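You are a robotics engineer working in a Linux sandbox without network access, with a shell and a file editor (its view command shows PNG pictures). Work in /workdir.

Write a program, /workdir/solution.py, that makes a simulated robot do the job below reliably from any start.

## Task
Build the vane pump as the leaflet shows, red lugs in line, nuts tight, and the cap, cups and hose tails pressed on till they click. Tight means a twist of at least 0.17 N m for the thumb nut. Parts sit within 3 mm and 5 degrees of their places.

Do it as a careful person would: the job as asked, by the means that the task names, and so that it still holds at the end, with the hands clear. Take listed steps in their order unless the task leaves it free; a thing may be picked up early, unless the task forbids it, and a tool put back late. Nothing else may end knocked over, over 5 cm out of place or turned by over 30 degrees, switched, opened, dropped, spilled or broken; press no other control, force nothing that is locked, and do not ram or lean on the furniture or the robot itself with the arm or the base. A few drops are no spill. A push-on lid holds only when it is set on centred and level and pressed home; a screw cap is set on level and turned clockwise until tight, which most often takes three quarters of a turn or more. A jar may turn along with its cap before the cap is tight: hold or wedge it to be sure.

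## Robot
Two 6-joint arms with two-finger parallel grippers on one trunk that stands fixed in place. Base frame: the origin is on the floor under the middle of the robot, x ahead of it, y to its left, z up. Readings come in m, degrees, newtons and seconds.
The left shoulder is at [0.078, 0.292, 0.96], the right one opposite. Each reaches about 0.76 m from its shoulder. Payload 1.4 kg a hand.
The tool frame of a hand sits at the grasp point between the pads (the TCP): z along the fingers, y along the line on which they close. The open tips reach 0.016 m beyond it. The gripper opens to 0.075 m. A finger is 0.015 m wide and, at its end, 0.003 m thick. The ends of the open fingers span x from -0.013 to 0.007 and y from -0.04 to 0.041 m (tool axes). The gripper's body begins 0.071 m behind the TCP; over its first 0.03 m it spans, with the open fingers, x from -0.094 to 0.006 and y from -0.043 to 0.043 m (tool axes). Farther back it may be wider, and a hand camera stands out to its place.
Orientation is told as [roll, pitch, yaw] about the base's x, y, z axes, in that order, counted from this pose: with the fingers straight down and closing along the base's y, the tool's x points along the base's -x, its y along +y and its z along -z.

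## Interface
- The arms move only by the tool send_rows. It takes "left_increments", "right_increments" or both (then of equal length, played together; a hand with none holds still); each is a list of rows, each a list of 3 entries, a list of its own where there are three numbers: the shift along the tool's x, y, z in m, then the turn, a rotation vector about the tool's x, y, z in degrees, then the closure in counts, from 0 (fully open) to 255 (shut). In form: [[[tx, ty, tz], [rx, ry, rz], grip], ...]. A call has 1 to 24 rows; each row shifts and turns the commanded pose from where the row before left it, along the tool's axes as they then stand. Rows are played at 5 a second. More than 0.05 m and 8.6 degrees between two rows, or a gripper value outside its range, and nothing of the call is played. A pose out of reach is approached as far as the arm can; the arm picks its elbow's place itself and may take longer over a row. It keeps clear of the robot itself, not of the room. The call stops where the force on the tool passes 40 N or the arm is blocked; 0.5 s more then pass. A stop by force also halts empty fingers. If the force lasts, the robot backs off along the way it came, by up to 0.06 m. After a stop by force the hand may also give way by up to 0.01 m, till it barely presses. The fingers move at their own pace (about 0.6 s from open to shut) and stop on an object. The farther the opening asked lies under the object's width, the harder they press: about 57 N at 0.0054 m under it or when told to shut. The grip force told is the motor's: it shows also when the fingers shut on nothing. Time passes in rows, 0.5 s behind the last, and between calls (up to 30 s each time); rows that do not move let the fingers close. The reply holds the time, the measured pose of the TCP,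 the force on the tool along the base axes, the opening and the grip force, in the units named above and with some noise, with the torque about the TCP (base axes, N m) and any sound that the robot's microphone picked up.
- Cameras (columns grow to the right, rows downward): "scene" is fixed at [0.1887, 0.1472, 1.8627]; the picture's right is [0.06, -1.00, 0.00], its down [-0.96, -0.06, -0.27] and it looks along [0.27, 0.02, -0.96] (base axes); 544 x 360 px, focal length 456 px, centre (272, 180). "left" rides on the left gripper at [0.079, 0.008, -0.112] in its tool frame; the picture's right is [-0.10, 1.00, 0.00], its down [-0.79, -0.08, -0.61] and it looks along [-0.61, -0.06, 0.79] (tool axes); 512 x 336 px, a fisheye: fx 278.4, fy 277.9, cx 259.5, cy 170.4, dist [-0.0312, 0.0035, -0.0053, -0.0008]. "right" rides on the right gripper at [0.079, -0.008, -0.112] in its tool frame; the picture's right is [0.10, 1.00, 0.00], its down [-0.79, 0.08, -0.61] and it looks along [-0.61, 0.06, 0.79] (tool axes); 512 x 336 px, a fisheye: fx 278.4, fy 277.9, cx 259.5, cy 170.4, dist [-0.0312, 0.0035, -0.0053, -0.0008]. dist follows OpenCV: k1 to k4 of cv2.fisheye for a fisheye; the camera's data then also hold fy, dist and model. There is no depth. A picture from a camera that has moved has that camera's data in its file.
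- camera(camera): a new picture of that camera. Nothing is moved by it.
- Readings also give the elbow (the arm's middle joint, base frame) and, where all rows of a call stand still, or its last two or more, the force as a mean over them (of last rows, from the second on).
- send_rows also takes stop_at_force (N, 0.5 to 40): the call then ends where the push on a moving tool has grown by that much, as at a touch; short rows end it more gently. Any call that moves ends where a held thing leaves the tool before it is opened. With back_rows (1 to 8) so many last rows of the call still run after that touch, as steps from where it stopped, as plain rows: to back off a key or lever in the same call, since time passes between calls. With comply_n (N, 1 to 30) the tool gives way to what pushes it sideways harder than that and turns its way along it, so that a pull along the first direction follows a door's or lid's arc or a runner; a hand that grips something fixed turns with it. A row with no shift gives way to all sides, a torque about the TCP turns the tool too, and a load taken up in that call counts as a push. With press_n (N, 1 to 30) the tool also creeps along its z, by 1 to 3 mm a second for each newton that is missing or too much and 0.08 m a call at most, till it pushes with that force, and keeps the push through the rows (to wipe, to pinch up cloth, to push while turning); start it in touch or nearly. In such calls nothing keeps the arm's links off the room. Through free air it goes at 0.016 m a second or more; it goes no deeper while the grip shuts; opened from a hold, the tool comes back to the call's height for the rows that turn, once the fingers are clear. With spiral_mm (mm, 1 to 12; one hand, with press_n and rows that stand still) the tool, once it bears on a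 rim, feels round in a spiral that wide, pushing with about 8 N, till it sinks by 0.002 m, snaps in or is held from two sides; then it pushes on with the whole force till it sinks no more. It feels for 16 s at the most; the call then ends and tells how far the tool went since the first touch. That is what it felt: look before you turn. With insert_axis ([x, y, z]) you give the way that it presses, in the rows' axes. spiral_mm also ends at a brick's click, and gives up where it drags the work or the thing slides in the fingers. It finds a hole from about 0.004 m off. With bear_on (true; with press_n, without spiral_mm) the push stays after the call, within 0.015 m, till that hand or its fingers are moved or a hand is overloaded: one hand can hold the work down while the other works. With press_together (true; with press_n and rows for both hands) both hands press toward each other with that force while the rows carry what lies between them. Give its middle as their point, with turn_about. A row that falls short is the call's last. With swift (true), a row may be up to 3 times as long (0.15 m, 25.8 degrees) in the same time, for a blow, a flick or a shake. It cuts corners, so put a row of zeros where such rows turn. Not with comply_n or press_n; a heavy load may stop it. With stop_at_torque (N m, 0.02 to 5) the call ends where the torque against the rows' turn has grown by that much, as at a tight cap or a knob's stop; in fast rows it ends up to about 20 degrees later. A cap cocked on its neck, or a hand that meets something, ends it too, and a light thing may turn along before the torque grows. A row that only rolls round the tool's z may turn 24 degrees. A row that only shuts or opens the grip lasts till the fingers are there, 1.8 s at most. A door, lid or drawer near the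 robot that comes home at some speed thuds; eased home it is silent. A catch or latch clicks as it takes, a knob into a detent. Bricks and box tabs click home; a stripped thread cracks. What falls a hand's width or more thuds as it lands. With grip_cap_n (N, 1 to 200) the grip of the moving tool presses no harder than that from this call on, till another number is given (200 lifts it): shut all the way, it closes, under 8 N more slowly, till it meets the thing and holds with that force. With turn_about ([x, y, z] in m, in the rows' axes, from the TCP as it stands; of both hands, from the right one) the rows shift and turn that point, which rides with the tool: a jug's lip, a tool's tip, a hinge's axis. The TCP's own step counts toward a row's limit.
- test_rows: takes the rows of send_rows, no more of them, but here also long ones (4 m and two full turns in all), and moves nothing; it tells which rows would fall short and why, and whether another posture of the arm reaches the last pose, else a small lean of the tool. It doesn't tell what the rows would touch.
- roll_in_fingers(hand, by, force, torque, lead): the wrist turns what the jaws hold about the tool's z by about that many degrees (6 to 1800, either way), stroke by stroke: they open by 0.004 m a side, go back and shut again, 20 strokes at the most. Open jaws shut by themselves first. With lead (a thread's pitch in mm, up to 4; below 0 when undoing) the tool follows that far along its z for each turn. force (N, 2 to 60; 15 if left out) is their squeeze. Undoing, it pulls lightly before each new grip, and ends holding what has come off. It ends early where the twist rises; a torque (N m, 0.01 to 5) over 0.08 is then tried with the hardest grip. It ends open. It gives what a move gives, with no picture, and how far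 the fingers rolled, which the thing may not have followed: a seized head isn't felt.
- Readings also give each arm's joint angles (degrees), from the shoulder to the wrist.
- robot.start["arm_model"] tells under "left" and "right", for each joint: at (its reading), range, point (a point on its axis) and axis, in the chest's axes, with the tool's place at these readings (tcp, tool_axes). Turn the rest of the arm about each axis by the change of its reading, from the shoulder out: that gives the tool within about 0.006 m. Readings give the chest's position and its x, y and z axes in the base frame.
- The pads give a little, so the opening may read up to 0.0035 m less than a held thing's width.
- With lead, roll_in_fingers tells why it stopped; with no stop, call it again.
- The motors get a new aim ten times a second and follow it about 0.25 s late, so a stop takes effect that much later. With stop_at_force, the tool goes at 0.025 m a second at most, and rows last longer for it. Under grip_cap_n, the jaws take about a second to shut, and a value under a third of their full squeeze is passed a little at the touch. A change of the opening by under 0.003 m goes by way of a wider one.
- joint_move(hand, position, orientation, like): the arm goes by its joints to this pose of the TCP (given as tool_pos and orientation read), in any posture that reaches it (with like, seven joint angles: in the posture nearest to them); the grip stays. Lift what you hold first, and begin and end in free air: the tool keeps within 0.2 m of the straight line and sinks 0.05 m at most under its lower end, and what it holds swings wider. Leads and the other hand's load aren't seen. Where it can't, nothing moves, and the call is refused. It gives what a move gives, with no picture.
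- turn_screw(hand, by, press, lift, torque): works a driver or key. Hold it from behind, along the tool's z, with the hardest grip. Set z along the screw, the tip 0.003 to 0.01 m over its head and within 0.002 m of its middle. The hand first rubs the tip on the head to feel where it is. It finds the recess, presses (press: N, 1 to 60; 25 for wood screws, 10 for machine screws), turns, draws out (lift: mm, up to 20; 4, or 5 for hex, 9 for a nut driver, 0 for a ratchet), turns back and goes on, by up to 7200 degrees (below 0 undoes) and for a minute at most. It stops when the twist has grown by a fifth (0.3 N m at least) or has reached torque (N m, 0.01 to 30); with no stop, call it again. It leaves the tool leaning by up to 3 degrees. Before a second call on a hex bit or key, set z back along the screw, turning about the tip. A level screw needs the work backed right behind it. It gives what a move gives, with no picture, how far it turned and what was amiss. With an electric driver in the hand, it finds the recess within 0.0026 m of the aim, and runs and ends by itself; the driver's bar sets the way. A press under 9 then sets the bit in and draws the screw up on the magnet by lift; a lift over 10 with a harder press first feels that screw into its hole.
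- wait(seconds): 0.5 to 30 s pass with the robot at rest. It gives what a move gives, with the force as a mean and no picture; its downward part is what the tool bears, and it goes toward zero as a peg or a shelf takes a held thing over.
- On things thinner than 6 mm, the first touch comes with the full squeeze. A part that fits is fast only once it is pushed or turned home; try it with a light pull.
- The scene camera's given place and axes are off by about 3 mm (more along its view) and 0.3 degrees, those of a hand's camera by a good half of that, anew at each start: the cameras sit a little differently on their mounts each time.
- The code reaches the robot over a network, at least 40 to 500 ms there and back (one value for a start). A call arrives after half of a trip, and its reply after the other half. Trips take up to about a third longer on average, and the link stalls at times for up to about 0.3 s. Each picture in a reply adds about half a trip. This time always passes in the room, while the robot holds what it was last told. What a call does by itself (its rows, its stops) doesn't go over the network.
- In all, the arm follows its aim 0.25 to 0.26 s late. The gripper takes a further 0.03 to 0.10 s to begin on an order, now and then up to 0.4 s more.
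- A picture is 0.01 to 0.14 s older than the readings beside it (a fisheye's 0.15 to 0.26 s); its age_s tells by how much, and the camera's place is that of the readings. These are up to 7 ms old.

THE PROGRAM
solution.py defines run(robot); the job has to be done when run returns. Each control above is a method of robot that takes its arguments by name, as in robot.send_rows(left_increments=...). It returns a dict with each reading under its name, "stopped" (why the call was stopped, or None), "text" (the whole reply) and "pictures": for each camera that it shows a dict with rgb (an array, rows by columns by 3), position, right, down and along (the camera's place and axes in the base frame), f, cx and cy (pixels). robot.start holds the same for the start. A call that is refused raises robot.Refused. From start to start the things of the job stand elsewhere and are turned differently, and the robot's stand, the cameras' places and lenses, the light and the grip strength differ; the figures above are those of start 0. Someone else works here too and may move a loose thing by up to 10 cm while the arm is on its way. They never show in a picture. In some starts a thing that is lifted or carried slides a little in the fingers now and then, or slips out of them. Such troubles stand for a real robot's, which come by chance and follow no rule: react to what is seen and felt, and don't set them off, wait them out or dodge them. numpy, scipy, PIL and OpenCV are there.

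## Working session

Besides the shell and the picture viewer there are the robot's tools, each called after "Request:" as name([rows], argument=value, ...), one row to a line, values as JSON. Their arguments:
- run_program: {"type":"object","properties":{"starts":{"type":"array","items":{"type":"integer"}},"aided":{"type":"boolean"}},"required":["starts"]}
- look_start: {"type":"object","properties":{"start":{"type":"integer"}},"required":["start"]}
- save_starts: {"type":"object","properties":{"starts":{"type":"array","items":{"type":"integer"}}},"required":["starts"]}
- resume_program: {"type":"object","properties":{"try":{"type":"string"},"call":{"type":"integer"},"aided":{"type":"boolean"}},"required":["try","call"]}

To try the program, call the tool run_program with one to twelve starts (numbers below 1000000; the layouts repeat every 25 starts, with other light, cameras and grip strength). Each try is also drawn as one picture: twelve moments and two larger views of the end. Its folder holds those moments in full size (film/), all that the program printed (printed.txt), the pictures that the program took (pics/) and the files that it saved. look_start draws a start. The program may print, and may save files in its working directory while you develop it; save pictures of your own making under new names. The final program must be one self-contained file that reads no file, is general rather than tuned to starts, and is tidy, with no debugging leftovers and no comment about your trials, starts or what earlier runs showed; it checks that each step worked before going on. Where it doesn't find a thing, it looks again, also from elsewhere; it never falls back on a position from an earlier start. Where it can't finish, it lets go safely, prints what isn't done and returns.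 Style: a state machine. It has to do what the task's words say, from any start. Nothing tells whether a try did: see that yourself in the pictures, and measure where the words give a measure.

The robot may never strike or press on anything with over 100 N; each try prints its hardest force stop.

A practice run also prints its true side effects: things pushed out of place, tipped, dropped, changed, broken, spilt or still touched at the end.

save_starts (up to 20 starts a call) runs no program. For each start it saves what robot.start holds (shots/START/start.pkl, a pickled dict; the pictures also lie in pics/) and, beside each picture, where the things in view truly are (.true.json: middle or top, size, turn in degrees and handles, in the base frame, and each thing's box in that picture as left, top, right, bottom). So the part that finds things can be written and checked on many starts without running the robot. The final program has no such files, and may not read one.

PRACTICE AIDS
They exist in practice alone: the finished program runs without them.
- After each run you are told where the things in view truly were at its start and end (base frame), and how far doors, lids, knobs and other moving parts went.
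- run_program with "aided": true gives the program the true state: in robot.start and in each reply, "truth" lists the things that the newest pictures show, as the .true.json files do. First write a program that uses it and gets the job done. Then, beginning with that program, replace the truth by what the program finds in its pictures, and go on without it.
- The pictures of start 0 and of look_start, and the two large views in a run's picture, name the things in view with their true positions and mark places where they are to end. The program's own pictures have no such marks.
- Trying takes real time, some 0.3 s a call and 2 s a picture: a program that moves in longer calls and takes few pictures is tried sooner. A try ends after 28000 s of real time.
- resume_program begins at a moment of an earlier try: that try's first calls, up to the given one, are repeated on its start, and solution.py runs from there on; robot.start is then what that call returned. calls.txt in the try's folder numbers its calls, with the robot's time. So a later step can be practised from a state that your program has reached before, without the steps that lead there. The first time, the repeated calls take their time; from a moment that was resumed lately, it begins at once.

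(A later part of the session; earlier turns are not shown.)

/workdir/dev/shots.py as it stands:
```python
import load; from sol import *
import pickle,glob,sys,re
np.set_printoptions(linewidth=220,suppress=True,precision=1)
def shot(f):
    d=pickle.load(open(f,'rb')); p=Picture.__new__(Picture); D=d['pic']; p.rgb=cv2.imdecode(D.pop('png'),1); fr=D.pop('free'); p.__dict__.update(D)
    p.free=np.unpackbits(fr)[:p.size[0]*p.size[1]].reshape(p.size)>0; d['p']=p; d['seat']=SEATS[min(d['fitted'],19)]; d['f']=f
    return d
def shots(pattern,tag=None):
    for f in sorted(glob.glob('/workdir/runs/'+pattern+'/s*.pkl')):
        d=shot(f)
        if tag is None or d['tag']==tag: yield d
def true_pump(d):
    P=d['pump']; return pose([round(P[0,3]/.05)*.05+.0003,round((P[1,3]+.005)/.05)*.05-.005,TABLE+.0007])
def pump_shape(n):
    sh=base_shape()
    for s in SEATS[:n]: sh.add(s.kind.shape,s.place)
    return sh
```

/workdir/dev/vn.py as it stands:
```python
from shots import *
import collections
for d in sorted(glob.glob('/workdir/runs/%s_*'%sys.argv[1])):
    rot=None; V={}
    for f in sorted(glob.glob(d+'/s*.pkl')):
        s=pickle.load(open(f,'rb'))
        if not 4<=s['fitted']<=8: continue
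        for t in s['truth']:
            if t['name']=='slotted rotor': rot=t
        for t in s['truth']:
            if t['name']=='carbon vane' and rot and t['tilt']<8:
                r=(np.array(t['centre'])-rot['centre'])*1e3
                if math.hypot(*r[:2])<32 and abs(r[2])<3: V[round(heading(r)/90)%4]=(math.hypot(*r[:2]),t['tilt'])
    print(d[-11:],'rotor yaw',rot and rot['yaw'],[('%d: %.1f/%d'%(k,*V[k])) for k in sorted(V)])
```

Request:
run_program(starts=[35,37,43,46,47,50,53,64], aided=true)

```text
start 35: the program ran to its end; ended at 414 s after 253 calls; force stops 0; side effects: none; picture: runs/053_start35/film.png
truly, at the start (base frame, m): slotted rotor middle [0.262, 0.308, 0.755], turned -132.0 degrees; cylinder ring middle [0.534, 0.325, 0.755], turned -98.0 degrees; end plate middle [0.539, 0.486, 0.75], turned -34.0 degrees; carbon vane middle [0.394, 0.514, 0.763], turned -13.0 degrees; carbon vane middle [0.386, 0.483, 0.763], turned -13.0 degrees; carbon vane middle [0.379, 0.451, 0.763], turned -13.0 degrees; carbon vane middle [0.372, 0.42, 0.763], turned -13.0 degrees; dowel pin middle [0.225, 0.014, 0.754], turned 138.0 degrees; ball bearing middle [0.409, 0.332, 0.744], turned 178.0 degrees; felt filter middle [0.57, 0.015, 0.753], turned -25.0 degrees; felt filter middle [0.564, -0.062, 0.753], turned 85.0 degrees; thumb nut middle [0.483, -0.054, 0.752], turned 150.0 degrees; thumb nut middle [0.342, 0.084, 0.752], turned -41.0 degrees; thumb nut middle [0.277, -0.193, 0.752], turned 175.0 degrees; blue hose tail middle [0.571, -0.142, 0.761], turned 64.0 degrees; red hose tail middle [0.425, -0.309, 0.761], turned -8.0 degrees
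truly, at the end (base frame, m): slotted rotor middle [0.447, 0.095, 0.807], turned 178.0 degrees; cylinder ring middle [0.447, 0.096, 0.807], turned -90.0 degrees; end plate middle [0.539, 0.486, 0.75], turned -34.0 degrees; carbon vane middle [0.446, 0.075, 0.807], turned -92.0 degrees; carbon vane middle [0.427, 0.096, 0.807], turned 0.0 degrees; carbon vane middle [0.447, 0.115, 0.807], turned -91.0 degrees; carbon vane middle [0.467, 0.095, 0.807], turned -1.0 degrees; ball bearing middle [0.409, 0.332, 0.744], turned 178.0 degrees; felt filter middle [0.57, 0.015, 0.753], turned -25.0 degrees; felt filter middle [0.564, -0.062, 0.753], turned 85.0 degrees; thumb nut middle [0.483, -0.054, 0.752], turned 150.0 degrees; thumb nut middle [0.342, 0.084, 0.752], turned -41.0 degrees; thumb nut middle [0.277, -0.193, 0.752], turned 175.0 degrees; blue hose tail middle [0.571, -0.142, 0.761], turned 64.0 degrees; red hose tail middle [0.425, -0.309, 0.761], turned -8.0 degrees; bearing cap middle [0.592, 0.087, 0.757], turned 7.0 degrees
fitted 8 calls 253 real 753

start 37: the program ran to its end; ended at 521 s after 285 calls; force stops 0; side effects: none; picture: runs/053_start37/film.png
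truly, at the start (base frame, m): slotted rotor middle [0.365, 0.248, 0.755], turned 78.0 degrees; cylinder ring middle [0.566, 0.303, 0.755], turned 159.0 degrees; end plate middle [0.572, 0.489, 0.75], turned -169.0 degrees; carbon vane middle [0.384, 0.472, 0.763], turned 6.0 degrees; carbon vane middle [0.388, 0.44, 0.763], turned 6.0 degrees; carbon vane middle [0.391, 0.408, 0.763], turned 6.0 degrees; carbon vane middle [0.394, 0.376, 0.763], turned 6.0 degrees; dowel pin middle [0.525, -0.2, 0.754], turned -108.0 degrees; ball bearing middle [0.756, -0.19, 0.744], turned 9.0 degrees; felt filter middle [0.33, -0.215, 0.753], turned 169.0 degrees; felt filter middle [0.62, -0.199, 0.753], turned -54.0 degrees; thumb nut middle [0.367, 0.095, 0.752], turned 8.0 degrees; thumb nut middle [0.551, -0.267, 0.752], turned -11.0 degrees; thumb nut middle [0.33, 0.053, 0.752], turned 80.0 degrees; blue hose tail middle [0.662, -0.267, 0.761], turned 80.0 degrees; red hose tail middle [0.499, -0.145, 0.761], turned -6.0 degrees
truly, at the end (base frame, m): slotted rotor middle [0.497, 0.095, 0.807], turned -1.0 degrees; cylinder ring middle [0.497, 0.095, 0.807], turned -90.0 degrees; end plate middle [0.572, 0.489, 0.75], turned -169.0 degrees; carbon vane middle [0.497, 0.076, 0.807], turned -90.0 degrees; carbon vane middle [0.477, 0.095, 0.807], turned 0.0 degrees; carbon vane middle [0.497, 0.117, 0.807], turned -90.0 degrees; carbon vane middle [0.517, 0.095, 0.807], turned 0.0 degrees; ball bearing middle [0.756, -0.19, 0.744], turned 9.0 degrees; felt filter middle [0.33, -0.215, 0.753], turned 169.0 degrees; felt filter middle [0.62, -0.199, 0.753], turned -54.0 degrees; thumb nut middle [0.367, 0.095, 0.752], turned 8.0 degrees; thumb nut middle [0.551,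 -0.267, 0.752], turned -11.0 degrees; thumb nut middle [0.33, 0.053, 0.752], turned 80.0 degrees; blue hose tail middle [0.662, -0.267, 0.761], turned 80.0 degrees; red hose tail middle [0.499, -0.145, 0.761], turned -6.0 degrees; bearing cap middle [0.609, -0.056, 0.757], turned -3.0 degrees
fitted 8 calls 285 real 893

start 43: the program ran to its end; ended at 446 s after 255 calls; force stops 0; side effects: none; picture: runs/053_start43/film.png
truly, at the start (base frame, m): slotted rotor middle [0.273, 0.117, 0.755], turned -138.0 degrees; cylinder ring middle [0.482, 0.154, 0.755], turned -79.0 degrees; end plate middle [0.547, 0.295, 0.75], turned 70.0 degrees; carbon vane middle [0.437, 0.362, 0.763], turned -21.0 degrees; carbon vane middle [0.426, 0.332, 0.763], turned -21.0 degrees; carbon vane middle [0.414, 0.302, 0.763], turned -21.0 degrees; carbon vane middle [0.403, 0.273, 0.763], turned -21.0 degrees; dowel pin middle [0.247, -0.127, 0.754], turned -65.0 degrees; dowel pin middle [0.256, -0.198, 0.754], turned 133.0 degrees; ball bearing middle [0.629, -0.364, 0.744], turned 1.0 degrees; felt filter middle [0.621, -0.05, 0.753], turned 140.0 degrees; felt filter middle [0.604, -0.098, 0.753], turned -22.0 degrees; thumb nut middle [0.254, -0.384, 0.752], turned -12.0 degrees; thumb nut middle [0.394, -0.405, 0.769], turned -66.0 degrees; thumb nut middle [0.596, -0.458, 0.752], turned -22.0 degrees; blue hose tail middle [0.472, -0.486, 0.761], turned -6.0 degrees
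truly, at the end (base frame, m): slotted rotor middle [0.447, -0.055, 0.807], turned -91.0 degrees; cylinder ring middle [0.448, -0.055, 0.807], turned -90.0 degrees; end plate middle [0.547, 0.295, 0.75], turned 70.0 degrees; carbon vane middle [0.446, -0.075, 0.807], turned -92.0 degrees; carbon vane middle [0.427, -0.055, 0.807], turned -1.0 degrees; carbon vane middle [0.447, -0.035, 0.807], turned -91.0 degrees; carbon vane middle [0.467, -0.055, 0.807], turned -1.0 degrees; ball bearing middle [0.629, -0.364, 0.744], turned 1.0 degrees; felt filter middle [0.621, -0.05, 0.753], turned 140.0 degrees; felt filter middle [0.604, -0.098, 0.753], turned -22.0 degrees; thumb nut middle [0.254, -0.384, 0.752], turned -12.0 degrees; thumb nut middle [0.394, -0.405, 0.769], turned -66.0 degrees; blue hose tail middle [0.472, -0.486, 0.761], turned -6.0 degrees; red hose tail middle [0.516, -0.438, 0.761], turned 82.0 degrees; bearing cap middle [0.499, -0.305, 0.757], turned 124.0 degrees; filter cup middle [0.352, -0.464, 0.76], turned -20.0 degrees
fitted 8 calls 255 real 790

start 46: the program ran to its end; ended at 402 s after 242 calls; force stops 0; side effects: none; picture: runs/053_start46/film.png
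truly, at the start (base frame, m): slotted rotor middle [0.302, -0.022, 0.755], turned -81.0 degrees; cylinder ring middle [0.504, 0.246, 0.755], turned 70.0 degrees; end plate middle [0.471, 0.421, 0.75], turned 111.0 degrees; carbon vane middle [0.306, 0.421, 0.763], turned -2.0 degrees; carbon vane middle [0.305, 0.389, 0.763], turned -2.0 degrees; carbon vane middle [0.303, 0.357, 0.763], turned -2.0 degrees; carbon vane middle [0.302, 0.325, 0.763], turned -2.0 degrees; ball bearing middle [0.25, -0.294, 0.744], turned 21.0 degrees; felt filter middle [0.251, -0.128, 0.753], turned 59.0 degrees; felt filter middle [0.309, -0.38, 0.753], turned -70.0 degrees; thumb nut middle [0.262, -0.209, 0.752], turned 109.0 degrees; thumb nut middle [0.596, -0.365, 0.752], turned 136.0 degrees; thumb nut middle [0.611, -0.287, 0.752], turned -83.0 degrees; blue hose tail middle [0.594, 0.037, 0.761], turned 133.0 degrees; red hose tail middle [0.481, -0.206, 0.761], turned 29.0 degrees; bearing cap middle [0.298, 0.094, 0.757], turned -43.0 degrees
truly, at the end (base frame, m): slotted rotor middle [0.447, 0.045, 0.807], turned -91.0 degrees; cylinder ring middle [0.447, 0.045, 0.807], turned -90.0 degrees; end plate middle [0.471, 0.421, 0.75], turned 111.0 degrees; carbon vane middle [0.467, 0.045, 0.807], turned 0.0 degrees; carbon vane middle [0.447, 0.066, 0.807], turned -91.0 degrees; carbon vane middle [0.446, 0.026, 0.807], turned -91.0 degrees; carbon vane middle [0.426, 0.046, 0.807], turned -1.0 degrees; ball bearing middle [0.25, -0.294, 0.744], turned 21.0 degrees; felt filter middle [0.251, -0.128, 0.753], turned 59.0 degrees; felt filter middle [0.309, -0.38, 0.753], turned -70.0 degrees; thumb nut middle [0.262, -0.209, 0.752], turned 109.0 degrees; thumb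 nut middle [0.596, -0.365, 0.752], turned 136.0 degrees; thumb nut middle [0.611, -0.287, 0.752], turned -83.0 degrees; blue hose tail middle [0.594, 0.037, 0.761], turned 133.0 degrees; red hose tail middle [0.481, -0.206, 0.761], turned 29.0 degrees; bearing cap middle [0.298, 0.094, 0.757], turned -43.0 degrees
fitted 8 calls 242 real 717

start 47: the program ran to its end; ended at 455 s after 278 calls; force stops 0; side effects: none; picture: runs/053_start47/film.png
truly, at the start (base frame, m): slotted rotor middle [0.417, 0.218, 0.755], turned -109.0 degrees; cylinder ring middle [0.576, 0.307, 0.755], turned -89.0 degrees; end plate middle [0.668, 0.485, 0.75], turned -29.0 degrees; carbon vane middle [0.472, 0.486, 0.763], turned -24.0 degrees; carbon vane middle [0.459, 0.456, 0.763], turned -24.0 degrees; carbon vane middle [0.445, 0.427, 0.763], turned -24.0 degrees; carbon vane middle [0.432, 0.398, 0.763], turned -24.0 degrees; dowel pin middle [0.641, -0.168, 0.754], turned 90.0 degrees; ball bearing middle [0.349, 0.023, 0.744], turned -103.0 degrees; felt filter middle [0.696, 0.086, 0.753], turned -85.0 degrees; felt filter middle [0.705, -0.279, 0.753], turned 173.0 degrees; thumb nut middle [0.678, 0.019, 0.752], turned -132.0 degrees; thumb nut middle [0.46, -0.293, 0.752], turned -65.0 degrees; thumb nut middle [0.395, -0.051, 0.752], turned 95.0 degrees; blue hose tail middle [0.358, 0.071, 0.761], turned 123.0 degrees; red hose tail middle [0.427, 0.021, 0.761], turned 145.0 degrees
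truly, at the end (base frame, m): slotted rotor middle [0.547, 0.095, 0.807], turned 178.0 degrees; cylinder ring middle [0.547, 0.095, 0.807], turned -90.0 degrees; end plate middle [0.668, 0.485, 0.75], turned -29.0 degrees; carbon vane middle [0.546, 0.076, 0.807], turned -92.0 degrees; carbon vane middle [0.527, 0.096, 0.807], turned -2.0 degrees; carbon vane middle [0.547, 0.115, 0.807], turned -91.0 degrees; carbon vane middle [0.567, 0.095, 0.807], turned -1.0 degrees; ball bearing middle [0.349, 0.023, 0.744], turned -103.0 degrees; felt filter middle [0.696, 0.086, 0.753], turned -85.0 degrees; felt filter middle [0.705, -0.279, 0.753], turned 173.0 degrees; thumb nut middle [0.678, 0.019, 0.752], turned -132.0 degrees; thumb nut middle [0.46, -0.293, 0.752], turned -65.0 degrees; thumb nut middle [0.395, -0.051, 0.752], turned 95.0 degrees; blue hose tail middle [0.358, 0.071, 0.761], turned 123.0 degrees; red hose tail middle [0.427, 0.021, 0.761], turned 145.0 degrees; bearing cap middle [0.358, -0.126, 0.757], turned -128.0 degrees
fitted 8 calls 278 real 789

start 50: the program ran to its end; ended at 449 s after 270 calls; force stops 0; side effects: none; picture: runs/053_start50/film.png
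truly, at the start (base frame, m): slotted rotor middle [0.38, 0.406, 0.755], turned 87.0 degrees; cylinder ring middle [0.573, 0.311, 0.755], turned 90.0 degrees; end plate middle [0.614, 0.49, 0.75], turned 84.0 degrees; carbon vane middle [0.509, 0.499, 0.763], turned -24.0 degrees; carbon vane middle [0.496, 0.47, 0.763], turned -24.0 degrees; carbon vane middle [0.483, 0.441, 0.763], turned -24.0 degrees; carbon vane middle [0.47, 0.411, 0.763], turned -24.0 degrees; dowel pin middle [0.328, -0.127, 0.754], turned 2.0 degrees; dowel pin middle [0.619, -0.174, 0.754], turned -110.0 degrees; ball bearing middle [0.696, -0.121, 0.744], turned -163.0 degrees; felt filter middle [0.398, 0.053, 0.753], turned -117.0 degrees; felt filter middle [0.691, -0.173, 0.753], turned -151.0 degrees; thumb nut middle [0.525, -0.23, 0.751], turned -92.0 degrees; thumb nut middle [0.557, -0.158, 0.752], turned -34.0 degrees; thumb nut middle [0.473, -0.068, 0.769], turned 138.0 degrees; blue hose tail middle [0.453, 0.116, 0.761], turned -90.0 degrees
truly, at the end (base frame, m): slotted rotor middle [0.547, 0.095, 0.807], turned -1.0 degrees; cylinder ring middle [0.547, 0.096, 0.807], turned -90.0 degrees; end plate middle [0.614, 0.49, 0.75], turned 84.0 degrees; carbon vane middle [0.546, 0.076, 0.807], turned -91.0 degrees; carbon vane middle [0.527, 0.096, 0.807], turned -1.0 degrees; carbon vane middle [0.547, 0.115, 0.807], turned -91.0 degrees; carbon vane middle [0.567, 0.095, 0.807], turned 0.0 degrees; ball bearing middle [0.696, -0.121, 0.744], turned -163.0 degrees; felt filter middle [0.398, 0.053, 0.753], turned -117.0 degrees; felt filter middle [0.691, -0.173, 0.753], turned -151.0 degrees; thumb nut middle [0.525, -0.23, 0.751], turned -92.0 degrees; thumb nut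 middle [0.557, -0.158, 0.752], turned -34.0 degrees; thumb nut middle [0.473, -0.068, 0.769], turned 138.0 degrees; blue hose tail middle [0.453, 0.116, 0.761], turned -90.0 degrees; red hose tail middle [0.724, -0.226, 0.761], turned 147.0 degrees; bearing cap middle [0.579, -0.326, 0.757], turned 98.0 degrees
fitted 8 calls 270 real 795

start 53: the program ran to its end; ended at 587 s after 322 calls; force stops 0; side effects: none; picture: runs/053_start53/film.png
truly, at the start (base frame, m): slotted rotor middle [0.571, -0.071, 0.755], turned -118.0 degrees; cylinder ring middle [0.461, 0.159, 0.755], turned -113.0 degrees; end plate middle [0.485, 0.337, 0.75], turned -75.0 degrees; carbon vane middle [0.319, 0.227, 0.763], turned -18.0 degrees; carbon vane middle [0.309, 0.196, 0.763], turned -18.0 degrees; carbon vane middle [0.299, 0.166, 0.763], turned -18.0 degrees; carbon vane middle [0.289, 0.136, 0.763], turned -18.0 degrees; dowel pin middle [0.431, -0.425, 0.754], turned -153.0 degrees; dowel pin middle [0.362, -0.064, 0.754], turned 48.0 degrees; ball bearing middle [0.292, 0.025, 0.744], turned 28.0 degrees; felt filter middle [0.325, -0.076, 0.753], turned -150.0 degrees; felt filter middle [0.567, -0.254, 0.753], turned 122.0 degrees; thumb nut middle [0.341, -0.156, 0.752], turned 29.0 degrees; thumb nut middle [0.378, -0.393, 0.769], turned 154.0 degrees; thumb nut middle [0.45, -0.216, 0.752], turned -42.0 degrees; blue hose tail middle [0.529, -0.354, 0.761], turned -152.0 degrees
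truly, at the end (base frame, m): slotted rotor middle [0.447, -0.055, 0.807], turned -91.0 degrees; cylinder ring middle [0.447, -0.054, 0.807], turned -90.0 degrees; end plate middle [0.485, 0.337, 0.75], turned -75.0 degrees; carbon vane middle [0.447, -0.035, 0.807], turned -91.0 degrees; carbon vane middle [0.426, -0.054, 0.807], turned 0.0 degrees; carbon vane middle [0.446, -0.074, 0.807], turned -91.0 degrees; carbon vane middle [0.467, -0.055, 0.807], turned 179.0 degrees; ball bearing middle [0.292, 0.025, 0.744], turned 28.0 degrees; felt filter middle [0.325, -0.076, 0.753], turned -150.0 degrees; felt filter middle [0.567, -0.254, 0.753], turned 122.0 degrees; thumb nut middle [0.341, -0.156, 0.752], turned 29.0 degrees; thumb nut middle [0.378, -0.393, 0.769], turned 154.0 degrees; thumb nut middle [0.45, -0.216, 0.752], turned -42.0 degrees; blue hose tail middle [0.529, -0.354, 0.761], turned -152.0 degrees; red hose tail middle [0.258, -0.281, 0.761], turned -173.0 degrees; bearing cap middle [0.272, -0.18, 0.757], turned -11.0 degrees
fitted 8 calls 322 real 939

start 64: the program ran to its end; ended at 396 s after 240 calls; force stops 0; side effects: none; picture: runs/053_start64/film.png
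truly, at the start (base frame, m): slotted rotor middle [0.619, 0.081, 0.755], turned -173.0 degrees; cylinder ring middle [0.53, 0.211, 0.755], turned -90.0 degrees; end plate middle [0.604, 0.345, 0.75], turned -20.0 degrees; carbon vane middle [0.358, 0.252, 0.763], turned 30.0 degrees; carbon vane middle [0.374, 0.225, 0.763], turned 30.0 degrees; carbon vane middle [0.391, 0.197, 0.763], turned 30.0 degrees; carbon vane middle [0.407, 0.17, 0.763], turned 30.0 degrees; dowel pin middle [0.523, -0.356, 0.758], turned 84.0 degrees; dowel pin middle [0.413, -0.148, 0.754], turned 39.0 degrees; ball bearing middle [0.344, 0.078, 0.744], turned 177.0 degrees; felt filter middle [0.613, -0.119, 0.753], turned 101.0 degrees; felt filter middle [0.607, -0.012, 0.753], turned -137.0 degrees; thumb nut middle [0.343, -0.065, 0.752], turned 67.0 degrees; thumb nut middle [0.545, -0.254, 0.769], turned -174.0 degrees; thumb nut middle [0.345, -0.386, 0.752], turned 30.0 degrees; blue hose tail middle [0.391, 0.033, 0.761], turned -88.0 degrees
truly, at the end (base frame, m): slotted rotor middle [0.497, -0.005, 0.807], turned 179.0 degrees; cylinder ring middle [0.497, -0.005, 0.807], turned -90.0 degrees; end plate middle [0.604, 0.345, 0.75], turned -20.0 degrees; carbon vane middle [0.517, -0.005, 0.807], turned 0.0 degrees; carbon vane middle [0.497, 0.015, 0.807], turned -91.0 degrees; carbon vane middle [0.477, -0.004, 0.807], turned -1.0 degrees; carbon vane middle [0.497, -0.025, 0.807], turned -91.0 degrees; ball bearing middle [0.344, 0.078, 0.744], turned 177.0 degrees; felt filter middle [0.613, -0.119, 0.753], turned 101.0 degrees; felt filter middle [0.607, -0.012, 0.753], turned -137.0 degrees; thumb nut middle [0.343, -0.065, 0.752], turned 67.0 degrees; thumb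 nut middle [0.545, -0.255, 0.769], turned -174.0 degrees; thumb nut middle [0.345, -0.386, 0.752], turned 30.0 degrees; blue hose tail middle [0.391, 0.033, 0.761], turned -88.0 degrees; red hose tail middle [0.364, -0.22, 0.761], turned -139.0 degrees; bearing cap middle [0.672, -0.283, 0.757], turned -107.0 degrees
fitted 8 calls 240 real 706
```

```bash
cd /workdir/dev && python vn.py 053 && for d in ../runs/053_*; do echo $d; grep -h "VANE\|   slid" $d/log.txt | cut -c1-90 | sed 's/   VANE//' | paste - - - - | sed 's/  */ /g'; done
```

```text
053_start35 rotor yaw 178.0 ['0: 20.0/0', '1: 20.0/0', '2: 20.0/0', '3: 20.0/0']
053_start37 rotor yaw -1.0 ['0: 20.0/0', '1: 22.0/0', '2: 20.0/0', '3: 19.0/0']
053_start43 rotor yaw -91.0 ['0: 20.0/0', '1: 20.0/0', '2: 20.0/0', '3: 20.0/0']
053_start46 rotor yaw -91.0 ['0: 20.0/0', '1: 21.0/0', '2: 21.0/0', '3: 19.0/0']
053_start47 rotor yaw 178.0 ['0: 20.0/0', '1: 20.0/0', '2: 20.0/0', '3: 19.0/0']
053_start50 rotor yaw -1.0 ['0: 20.0/0', '1: 20.0/0', '2: 20.0/0', '3: 19.0/0']
053_start53 rotor yaw -91.0 ['0: 20.0/0', '1: 20.0/0', '2: 21.0/0', '3: 19.0/0']
053_start64 rotor yaw 179.0 ['0: 20.0/0', '1: 20.0/0', '2: 20.0/0', '3: 20.0/0']
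../runs/053_start35
 4 before r 19 h 18 tilt 0	 slid 1.4 [ 1.3 1.8 13.7 0.2 0.2 -0.2] [-1.6 1.9 0.1]	 4 slid r 19 h 14 tilt 1	 4 open r 19 h 0 tilt 0
 5 before r 22 h 13 tilt 1	 slid 5.6 [ 1. 1.7 12.2 -0.1 0.2 -0.2] [-1. 1.6 4.5]	 5 slid r 20 h 12 tilt 1	 5 open r 19 h 0 tilt 0
 6 before r 21 h 21 tilt 1	 slid 3.4 [ 2.5 -0.4 15.7 0.2 -0. 0.6] [ 0.7 -1.2 -0.1]	 6 slid r 19 h 14 tilt 1	 6 open r 20 h 0 tilt 0
 7 before r 19 h 18 tilt 1	 slid 3.5 [ 2.3 -2.7 15.7 -0.5 -0.7 0.3] [-3.1 1.4 0.9]	 7 slid r 19 h 14 tilt 0	 7 open r 20 h 0 tilt 0
../runs/053_start37
 4 before r 19 h 13 tilt 1	 slid 1.0 [ 0.4 1.6 12.6 1.1 -0. -0.9] [-2.2 2.6 1.6]	 4 slid r 19 h 13 tilt 2	 4 open r 19 h 0 tilt 0
 5 before r 23 h 12 tilt 1	 slid 5.0 [ 0.5 -0.4 12.4 0.1 0.2 -0.2] [1.3 0.8 3.1]	 5 slid r 21 h 13 tilt 1	 5 open r 22 h 0 tilt 0
 6 before r 22 h 13 tilt 1	 slid 4.2 [ 1.7 -1.4 13.1 -0.2 -0. 0.2] [ 1.9 -0.7 4.4]	 6 slid r 19 h 13 tilt 1	 6 open r 19 h 0 tilt 0
 7 before r 20 h 12 tilt 1	 slid 1.5 [ 2. -2.2 12.7 0.4 -0.6 -0.5] [-0.9 -1.4 3.8]	 7 slid r 19 h 12 tilt 1	 7 open r 19 h 0 tilt 0
../runs/053_start43
 4 before r 19 h 15 tilt 1	 slid 0.4 [ 1.6 3.6 18.4 -0.1 0.5 0.1] [ 2.7 -1.5 2.7]	 4 slid r 19 h 15 tilt 0	 4 open r 19 h 0 tilt 0
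 5 before r 21 h 18 tilt 0	 slid 3.9 [ 1.3 1.7 15.6 0.6 0.3 -0.8] [ 3. -1.2 3.4]	 5 slid r 19 h 14 tilt 1	 5 open r 19 h 0 tilt 0
 6 before r 21 h 21 tilt 1	 slid 4.2 [ 2.8 -0.7 17.5 -0.3 0. 1. ] [ 1.9 -2.4 1.4]	 6 slid r 19 h 15 tilt 2	 6 open r 20 h 0 tilt 0
 7 before r 19 h 17 tilt 1	 slid 1.4 [ 0.6 -3.4 17.9 0.2 -0.4 0.2] [-2.4 0.6 1.5]	 7 slid r 19 h 17 tilt 1	 7 open r 20 h 0 tilt 0
../runs/053_start46
 4 before r 20 h 13 tilt 1	 slid 1.3 [ 1.4 2.6 13.1 -0.1 0.4 -0.2] [-0.5 -0.3 2.6]	 4 slid r 19 h 12 tilt 1	 4 open r 19 h 0 tilt 0
 5 before r 22 h 13 tilt 1	 slid 4.7 [ 0.8 0.6 14.2 0.3 0.5 0.1] [ 2.8 -0.6 2.4]	 5 slid r 20 h 13 tilt 1	 5 open r 21 h 0 tilt 0
 6 before r 21 h 12 tilt 1	 slid 2.1 [ 1.3 1.4 14.4 -0.1 -0. 0.8] [ 0.3 -2.5 3.5]	 6 slid r 21 h 13 tilt 1	 6 open r 21 h 0 tilt 0
 7 before r 19 h 14 tilt 0	 slid 1.4 [ 1.5 -3.1 14. -0.2 -0.2 0.4] [ 1.1 -1.7 0.7]	 7 slid r 19 h 13 tilt 1	 7 open r 19 h 0 tilt 0
../runs/053_start47
 4 before r 19 h 14 tilt 1	 slid 0.9 [ 0.6 2.3 14.6 1. 0.1 -0.7] [-2.3 1.8 0.9]	 4 slid r 19 h 14 tilt 0	 4 open r 19 h 0 tilt 0
 5 before r 21 h 13 tilt 1	 slid 4.3 [ 0.6 0.2 13.2 -0. 0.1 -1. ] [2.6 1.9 3.8]	 5 slid r 19 h 13 tilt 1	 5 open r 19 h 0 tilt 0
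 6 before r 21 h 13 tilt 1	 slid 2.8 [ 2.8 -0.1 14.2 0.3 0.1 1. ] [ 1. -0.7 2.7]	 6 slid r 19 h 13 tilt 2	 6 open r 20 h 0 tilt 0
 7 before r 19 h 13 tilt 0	 slid 3.3 [ 3. -3.3 12.1 -0.4 -0.5 -0.1] [-6.4 1.3 1.3]	 7 slid r 19 h 13 tilt 0	 7 open r 19 h 0 tilt 0
../runs/053_start50
 4 before r 20 h 14 tilt 2	 slid -0.3 [ 2.1 4.8 10.5 0. -0.1 0.1] [-2.7 1.7 0.4]	 4 slid r 20 h 14 tilt 1	 4 open r 20 h 0 tilt 0
 5 before r 20 h 14 tilt 1	 slid 4.2 [ 1.6 2.4 14. 0. 0.5 -0.8] [1.3 0.5 4.2]	 5 slid r 19 h 14 tilt 1	 5 open r 20 h 0 tilt 0
 6 before r 21 h 11 tilt 0	 slid 3.6 [ 2.6 -1.3 12.6 -0.1 0.1 0.4] [ 1.9 -0.1 4.5]	 6 slid r 19 h 12 tilt 1	 6 open r 20 h 0 tilt 0
 7 before r 19 h 13 tilt 1	 slid 2.9 [ 0.9 -3.7 13.1 0. -0.2 0. ] [ 4.3 -1.9 6.3]	 7 slid r 19 h 13 tilt 0	 7 open r 19 h 0 tilt 0
../runs/053_start53
 4 before r 19 h 14 tilt 0	 slid 1.6 [ 1.3 -2.7 9.4 -0.1 -0.3 -0.2] [-0.3 -1.2 1.2]	 4 slid r 19 h 10 tilt 0	 4 open r 19 h 0 tilt 0
 5 before r 24 h 14 tilt 0	 slid 6.7 [ 1.2 2.1 15.7 0.2 0.1 -0.1] [ 4.4 -3.3 3.9]	 5 slid r 19 h 16 tilt 0	 5 open r 20 h 0 tilt 0
 6 before r 21 h 18 tilt 1	 slid 4.2 [ 3.1 -1.3 17.1 -0.2 -0. 0.7] [ 3.8 -5.7 2.1]	 6 slid r 19 h 16 tilt 1	 6 open r 21 h 0 tilt 0
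 7 before r 19 h 15 tilt 1	 slid 1.2 [ 0.3 -3.7 15.6 0.8 -0.1 -0. ] [-3.5 1. 0.8]	 7 slid r 19 h 15 tilt 1	 7 open r 19 h 0 tilt 0
../runs/053_start64
 4 before r 19 h 15 tilt 1	 slid 0.7 [ 2.1 2. 16.1 0.3 0.5 -0.4] [-2.2 2.6 1.9]	 4 slid r 19 h 15 tilt 1	 4 open r 20 h 0 tilt 0
 5 before r 23 h 16 tilt 1	 slid 5.8 [ 0.7 -0.3 14.8 0.2 0.2 -0.6] [-0.9 1.5 1.5]	 5 slid r 19 h 14 tilt 1	 5 open r 19 h 0 tilt 0
 6 before r 21 h 18 tilt 1	 slid 4.4 [ 3.5 -0.4 14.3 -0. 0.3 1.3] [ 1.9 -2.2 1.8]	 6 slid r 19 h 14 tilt 2	 6 open r 20 h 0 tilt 0
 7 before r 19 h 15 tilt 0	 slid 2.1 [ 1. -3.5 14.4 0.3 -0.5 -0.1] [-4.2 1.3 2.2]	 7 slid r 19 h 15 tilt 1	 7 open r 20 h 0 tilt 0
```

```bash
cd /workdir; wc -l src/*.py; cat dev/build.py
```

```text
    20 src/00_head.py
   436 src/10_geo.py
   388 src/20_arm.py
   188 src/30_parts.py
    38 src/35_seats.py
    96 src/40_cal.py
    74 src/45_find.py
   289 src/47_things.py
   299 src/50_plan.py
   391 src/60_hand.py
   430 src/70_job.py
    47 src/90_dbg.py
  2696 total
import glob,sys,re
final=len(sys.argv)>1; out=''
for f in sorted(glob.glob('/workdir/src/*.py')):
    if final and 'dbg' in f: continue
    out+=open(f).read()
if final:
    out=''.join(l for l in out.splitlines(True) if not re.match(r'\s*dbg\w*\(',l) and '# dbg' not in l)
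    out=re.sub(r'\n{4,}','\n\n\n',out); assert 'dbg' not in out
compile(out,'solution.py','exec'); open('/workdir/solution.py','w').write(out); print(len(out.splitlines()),'lines')
```

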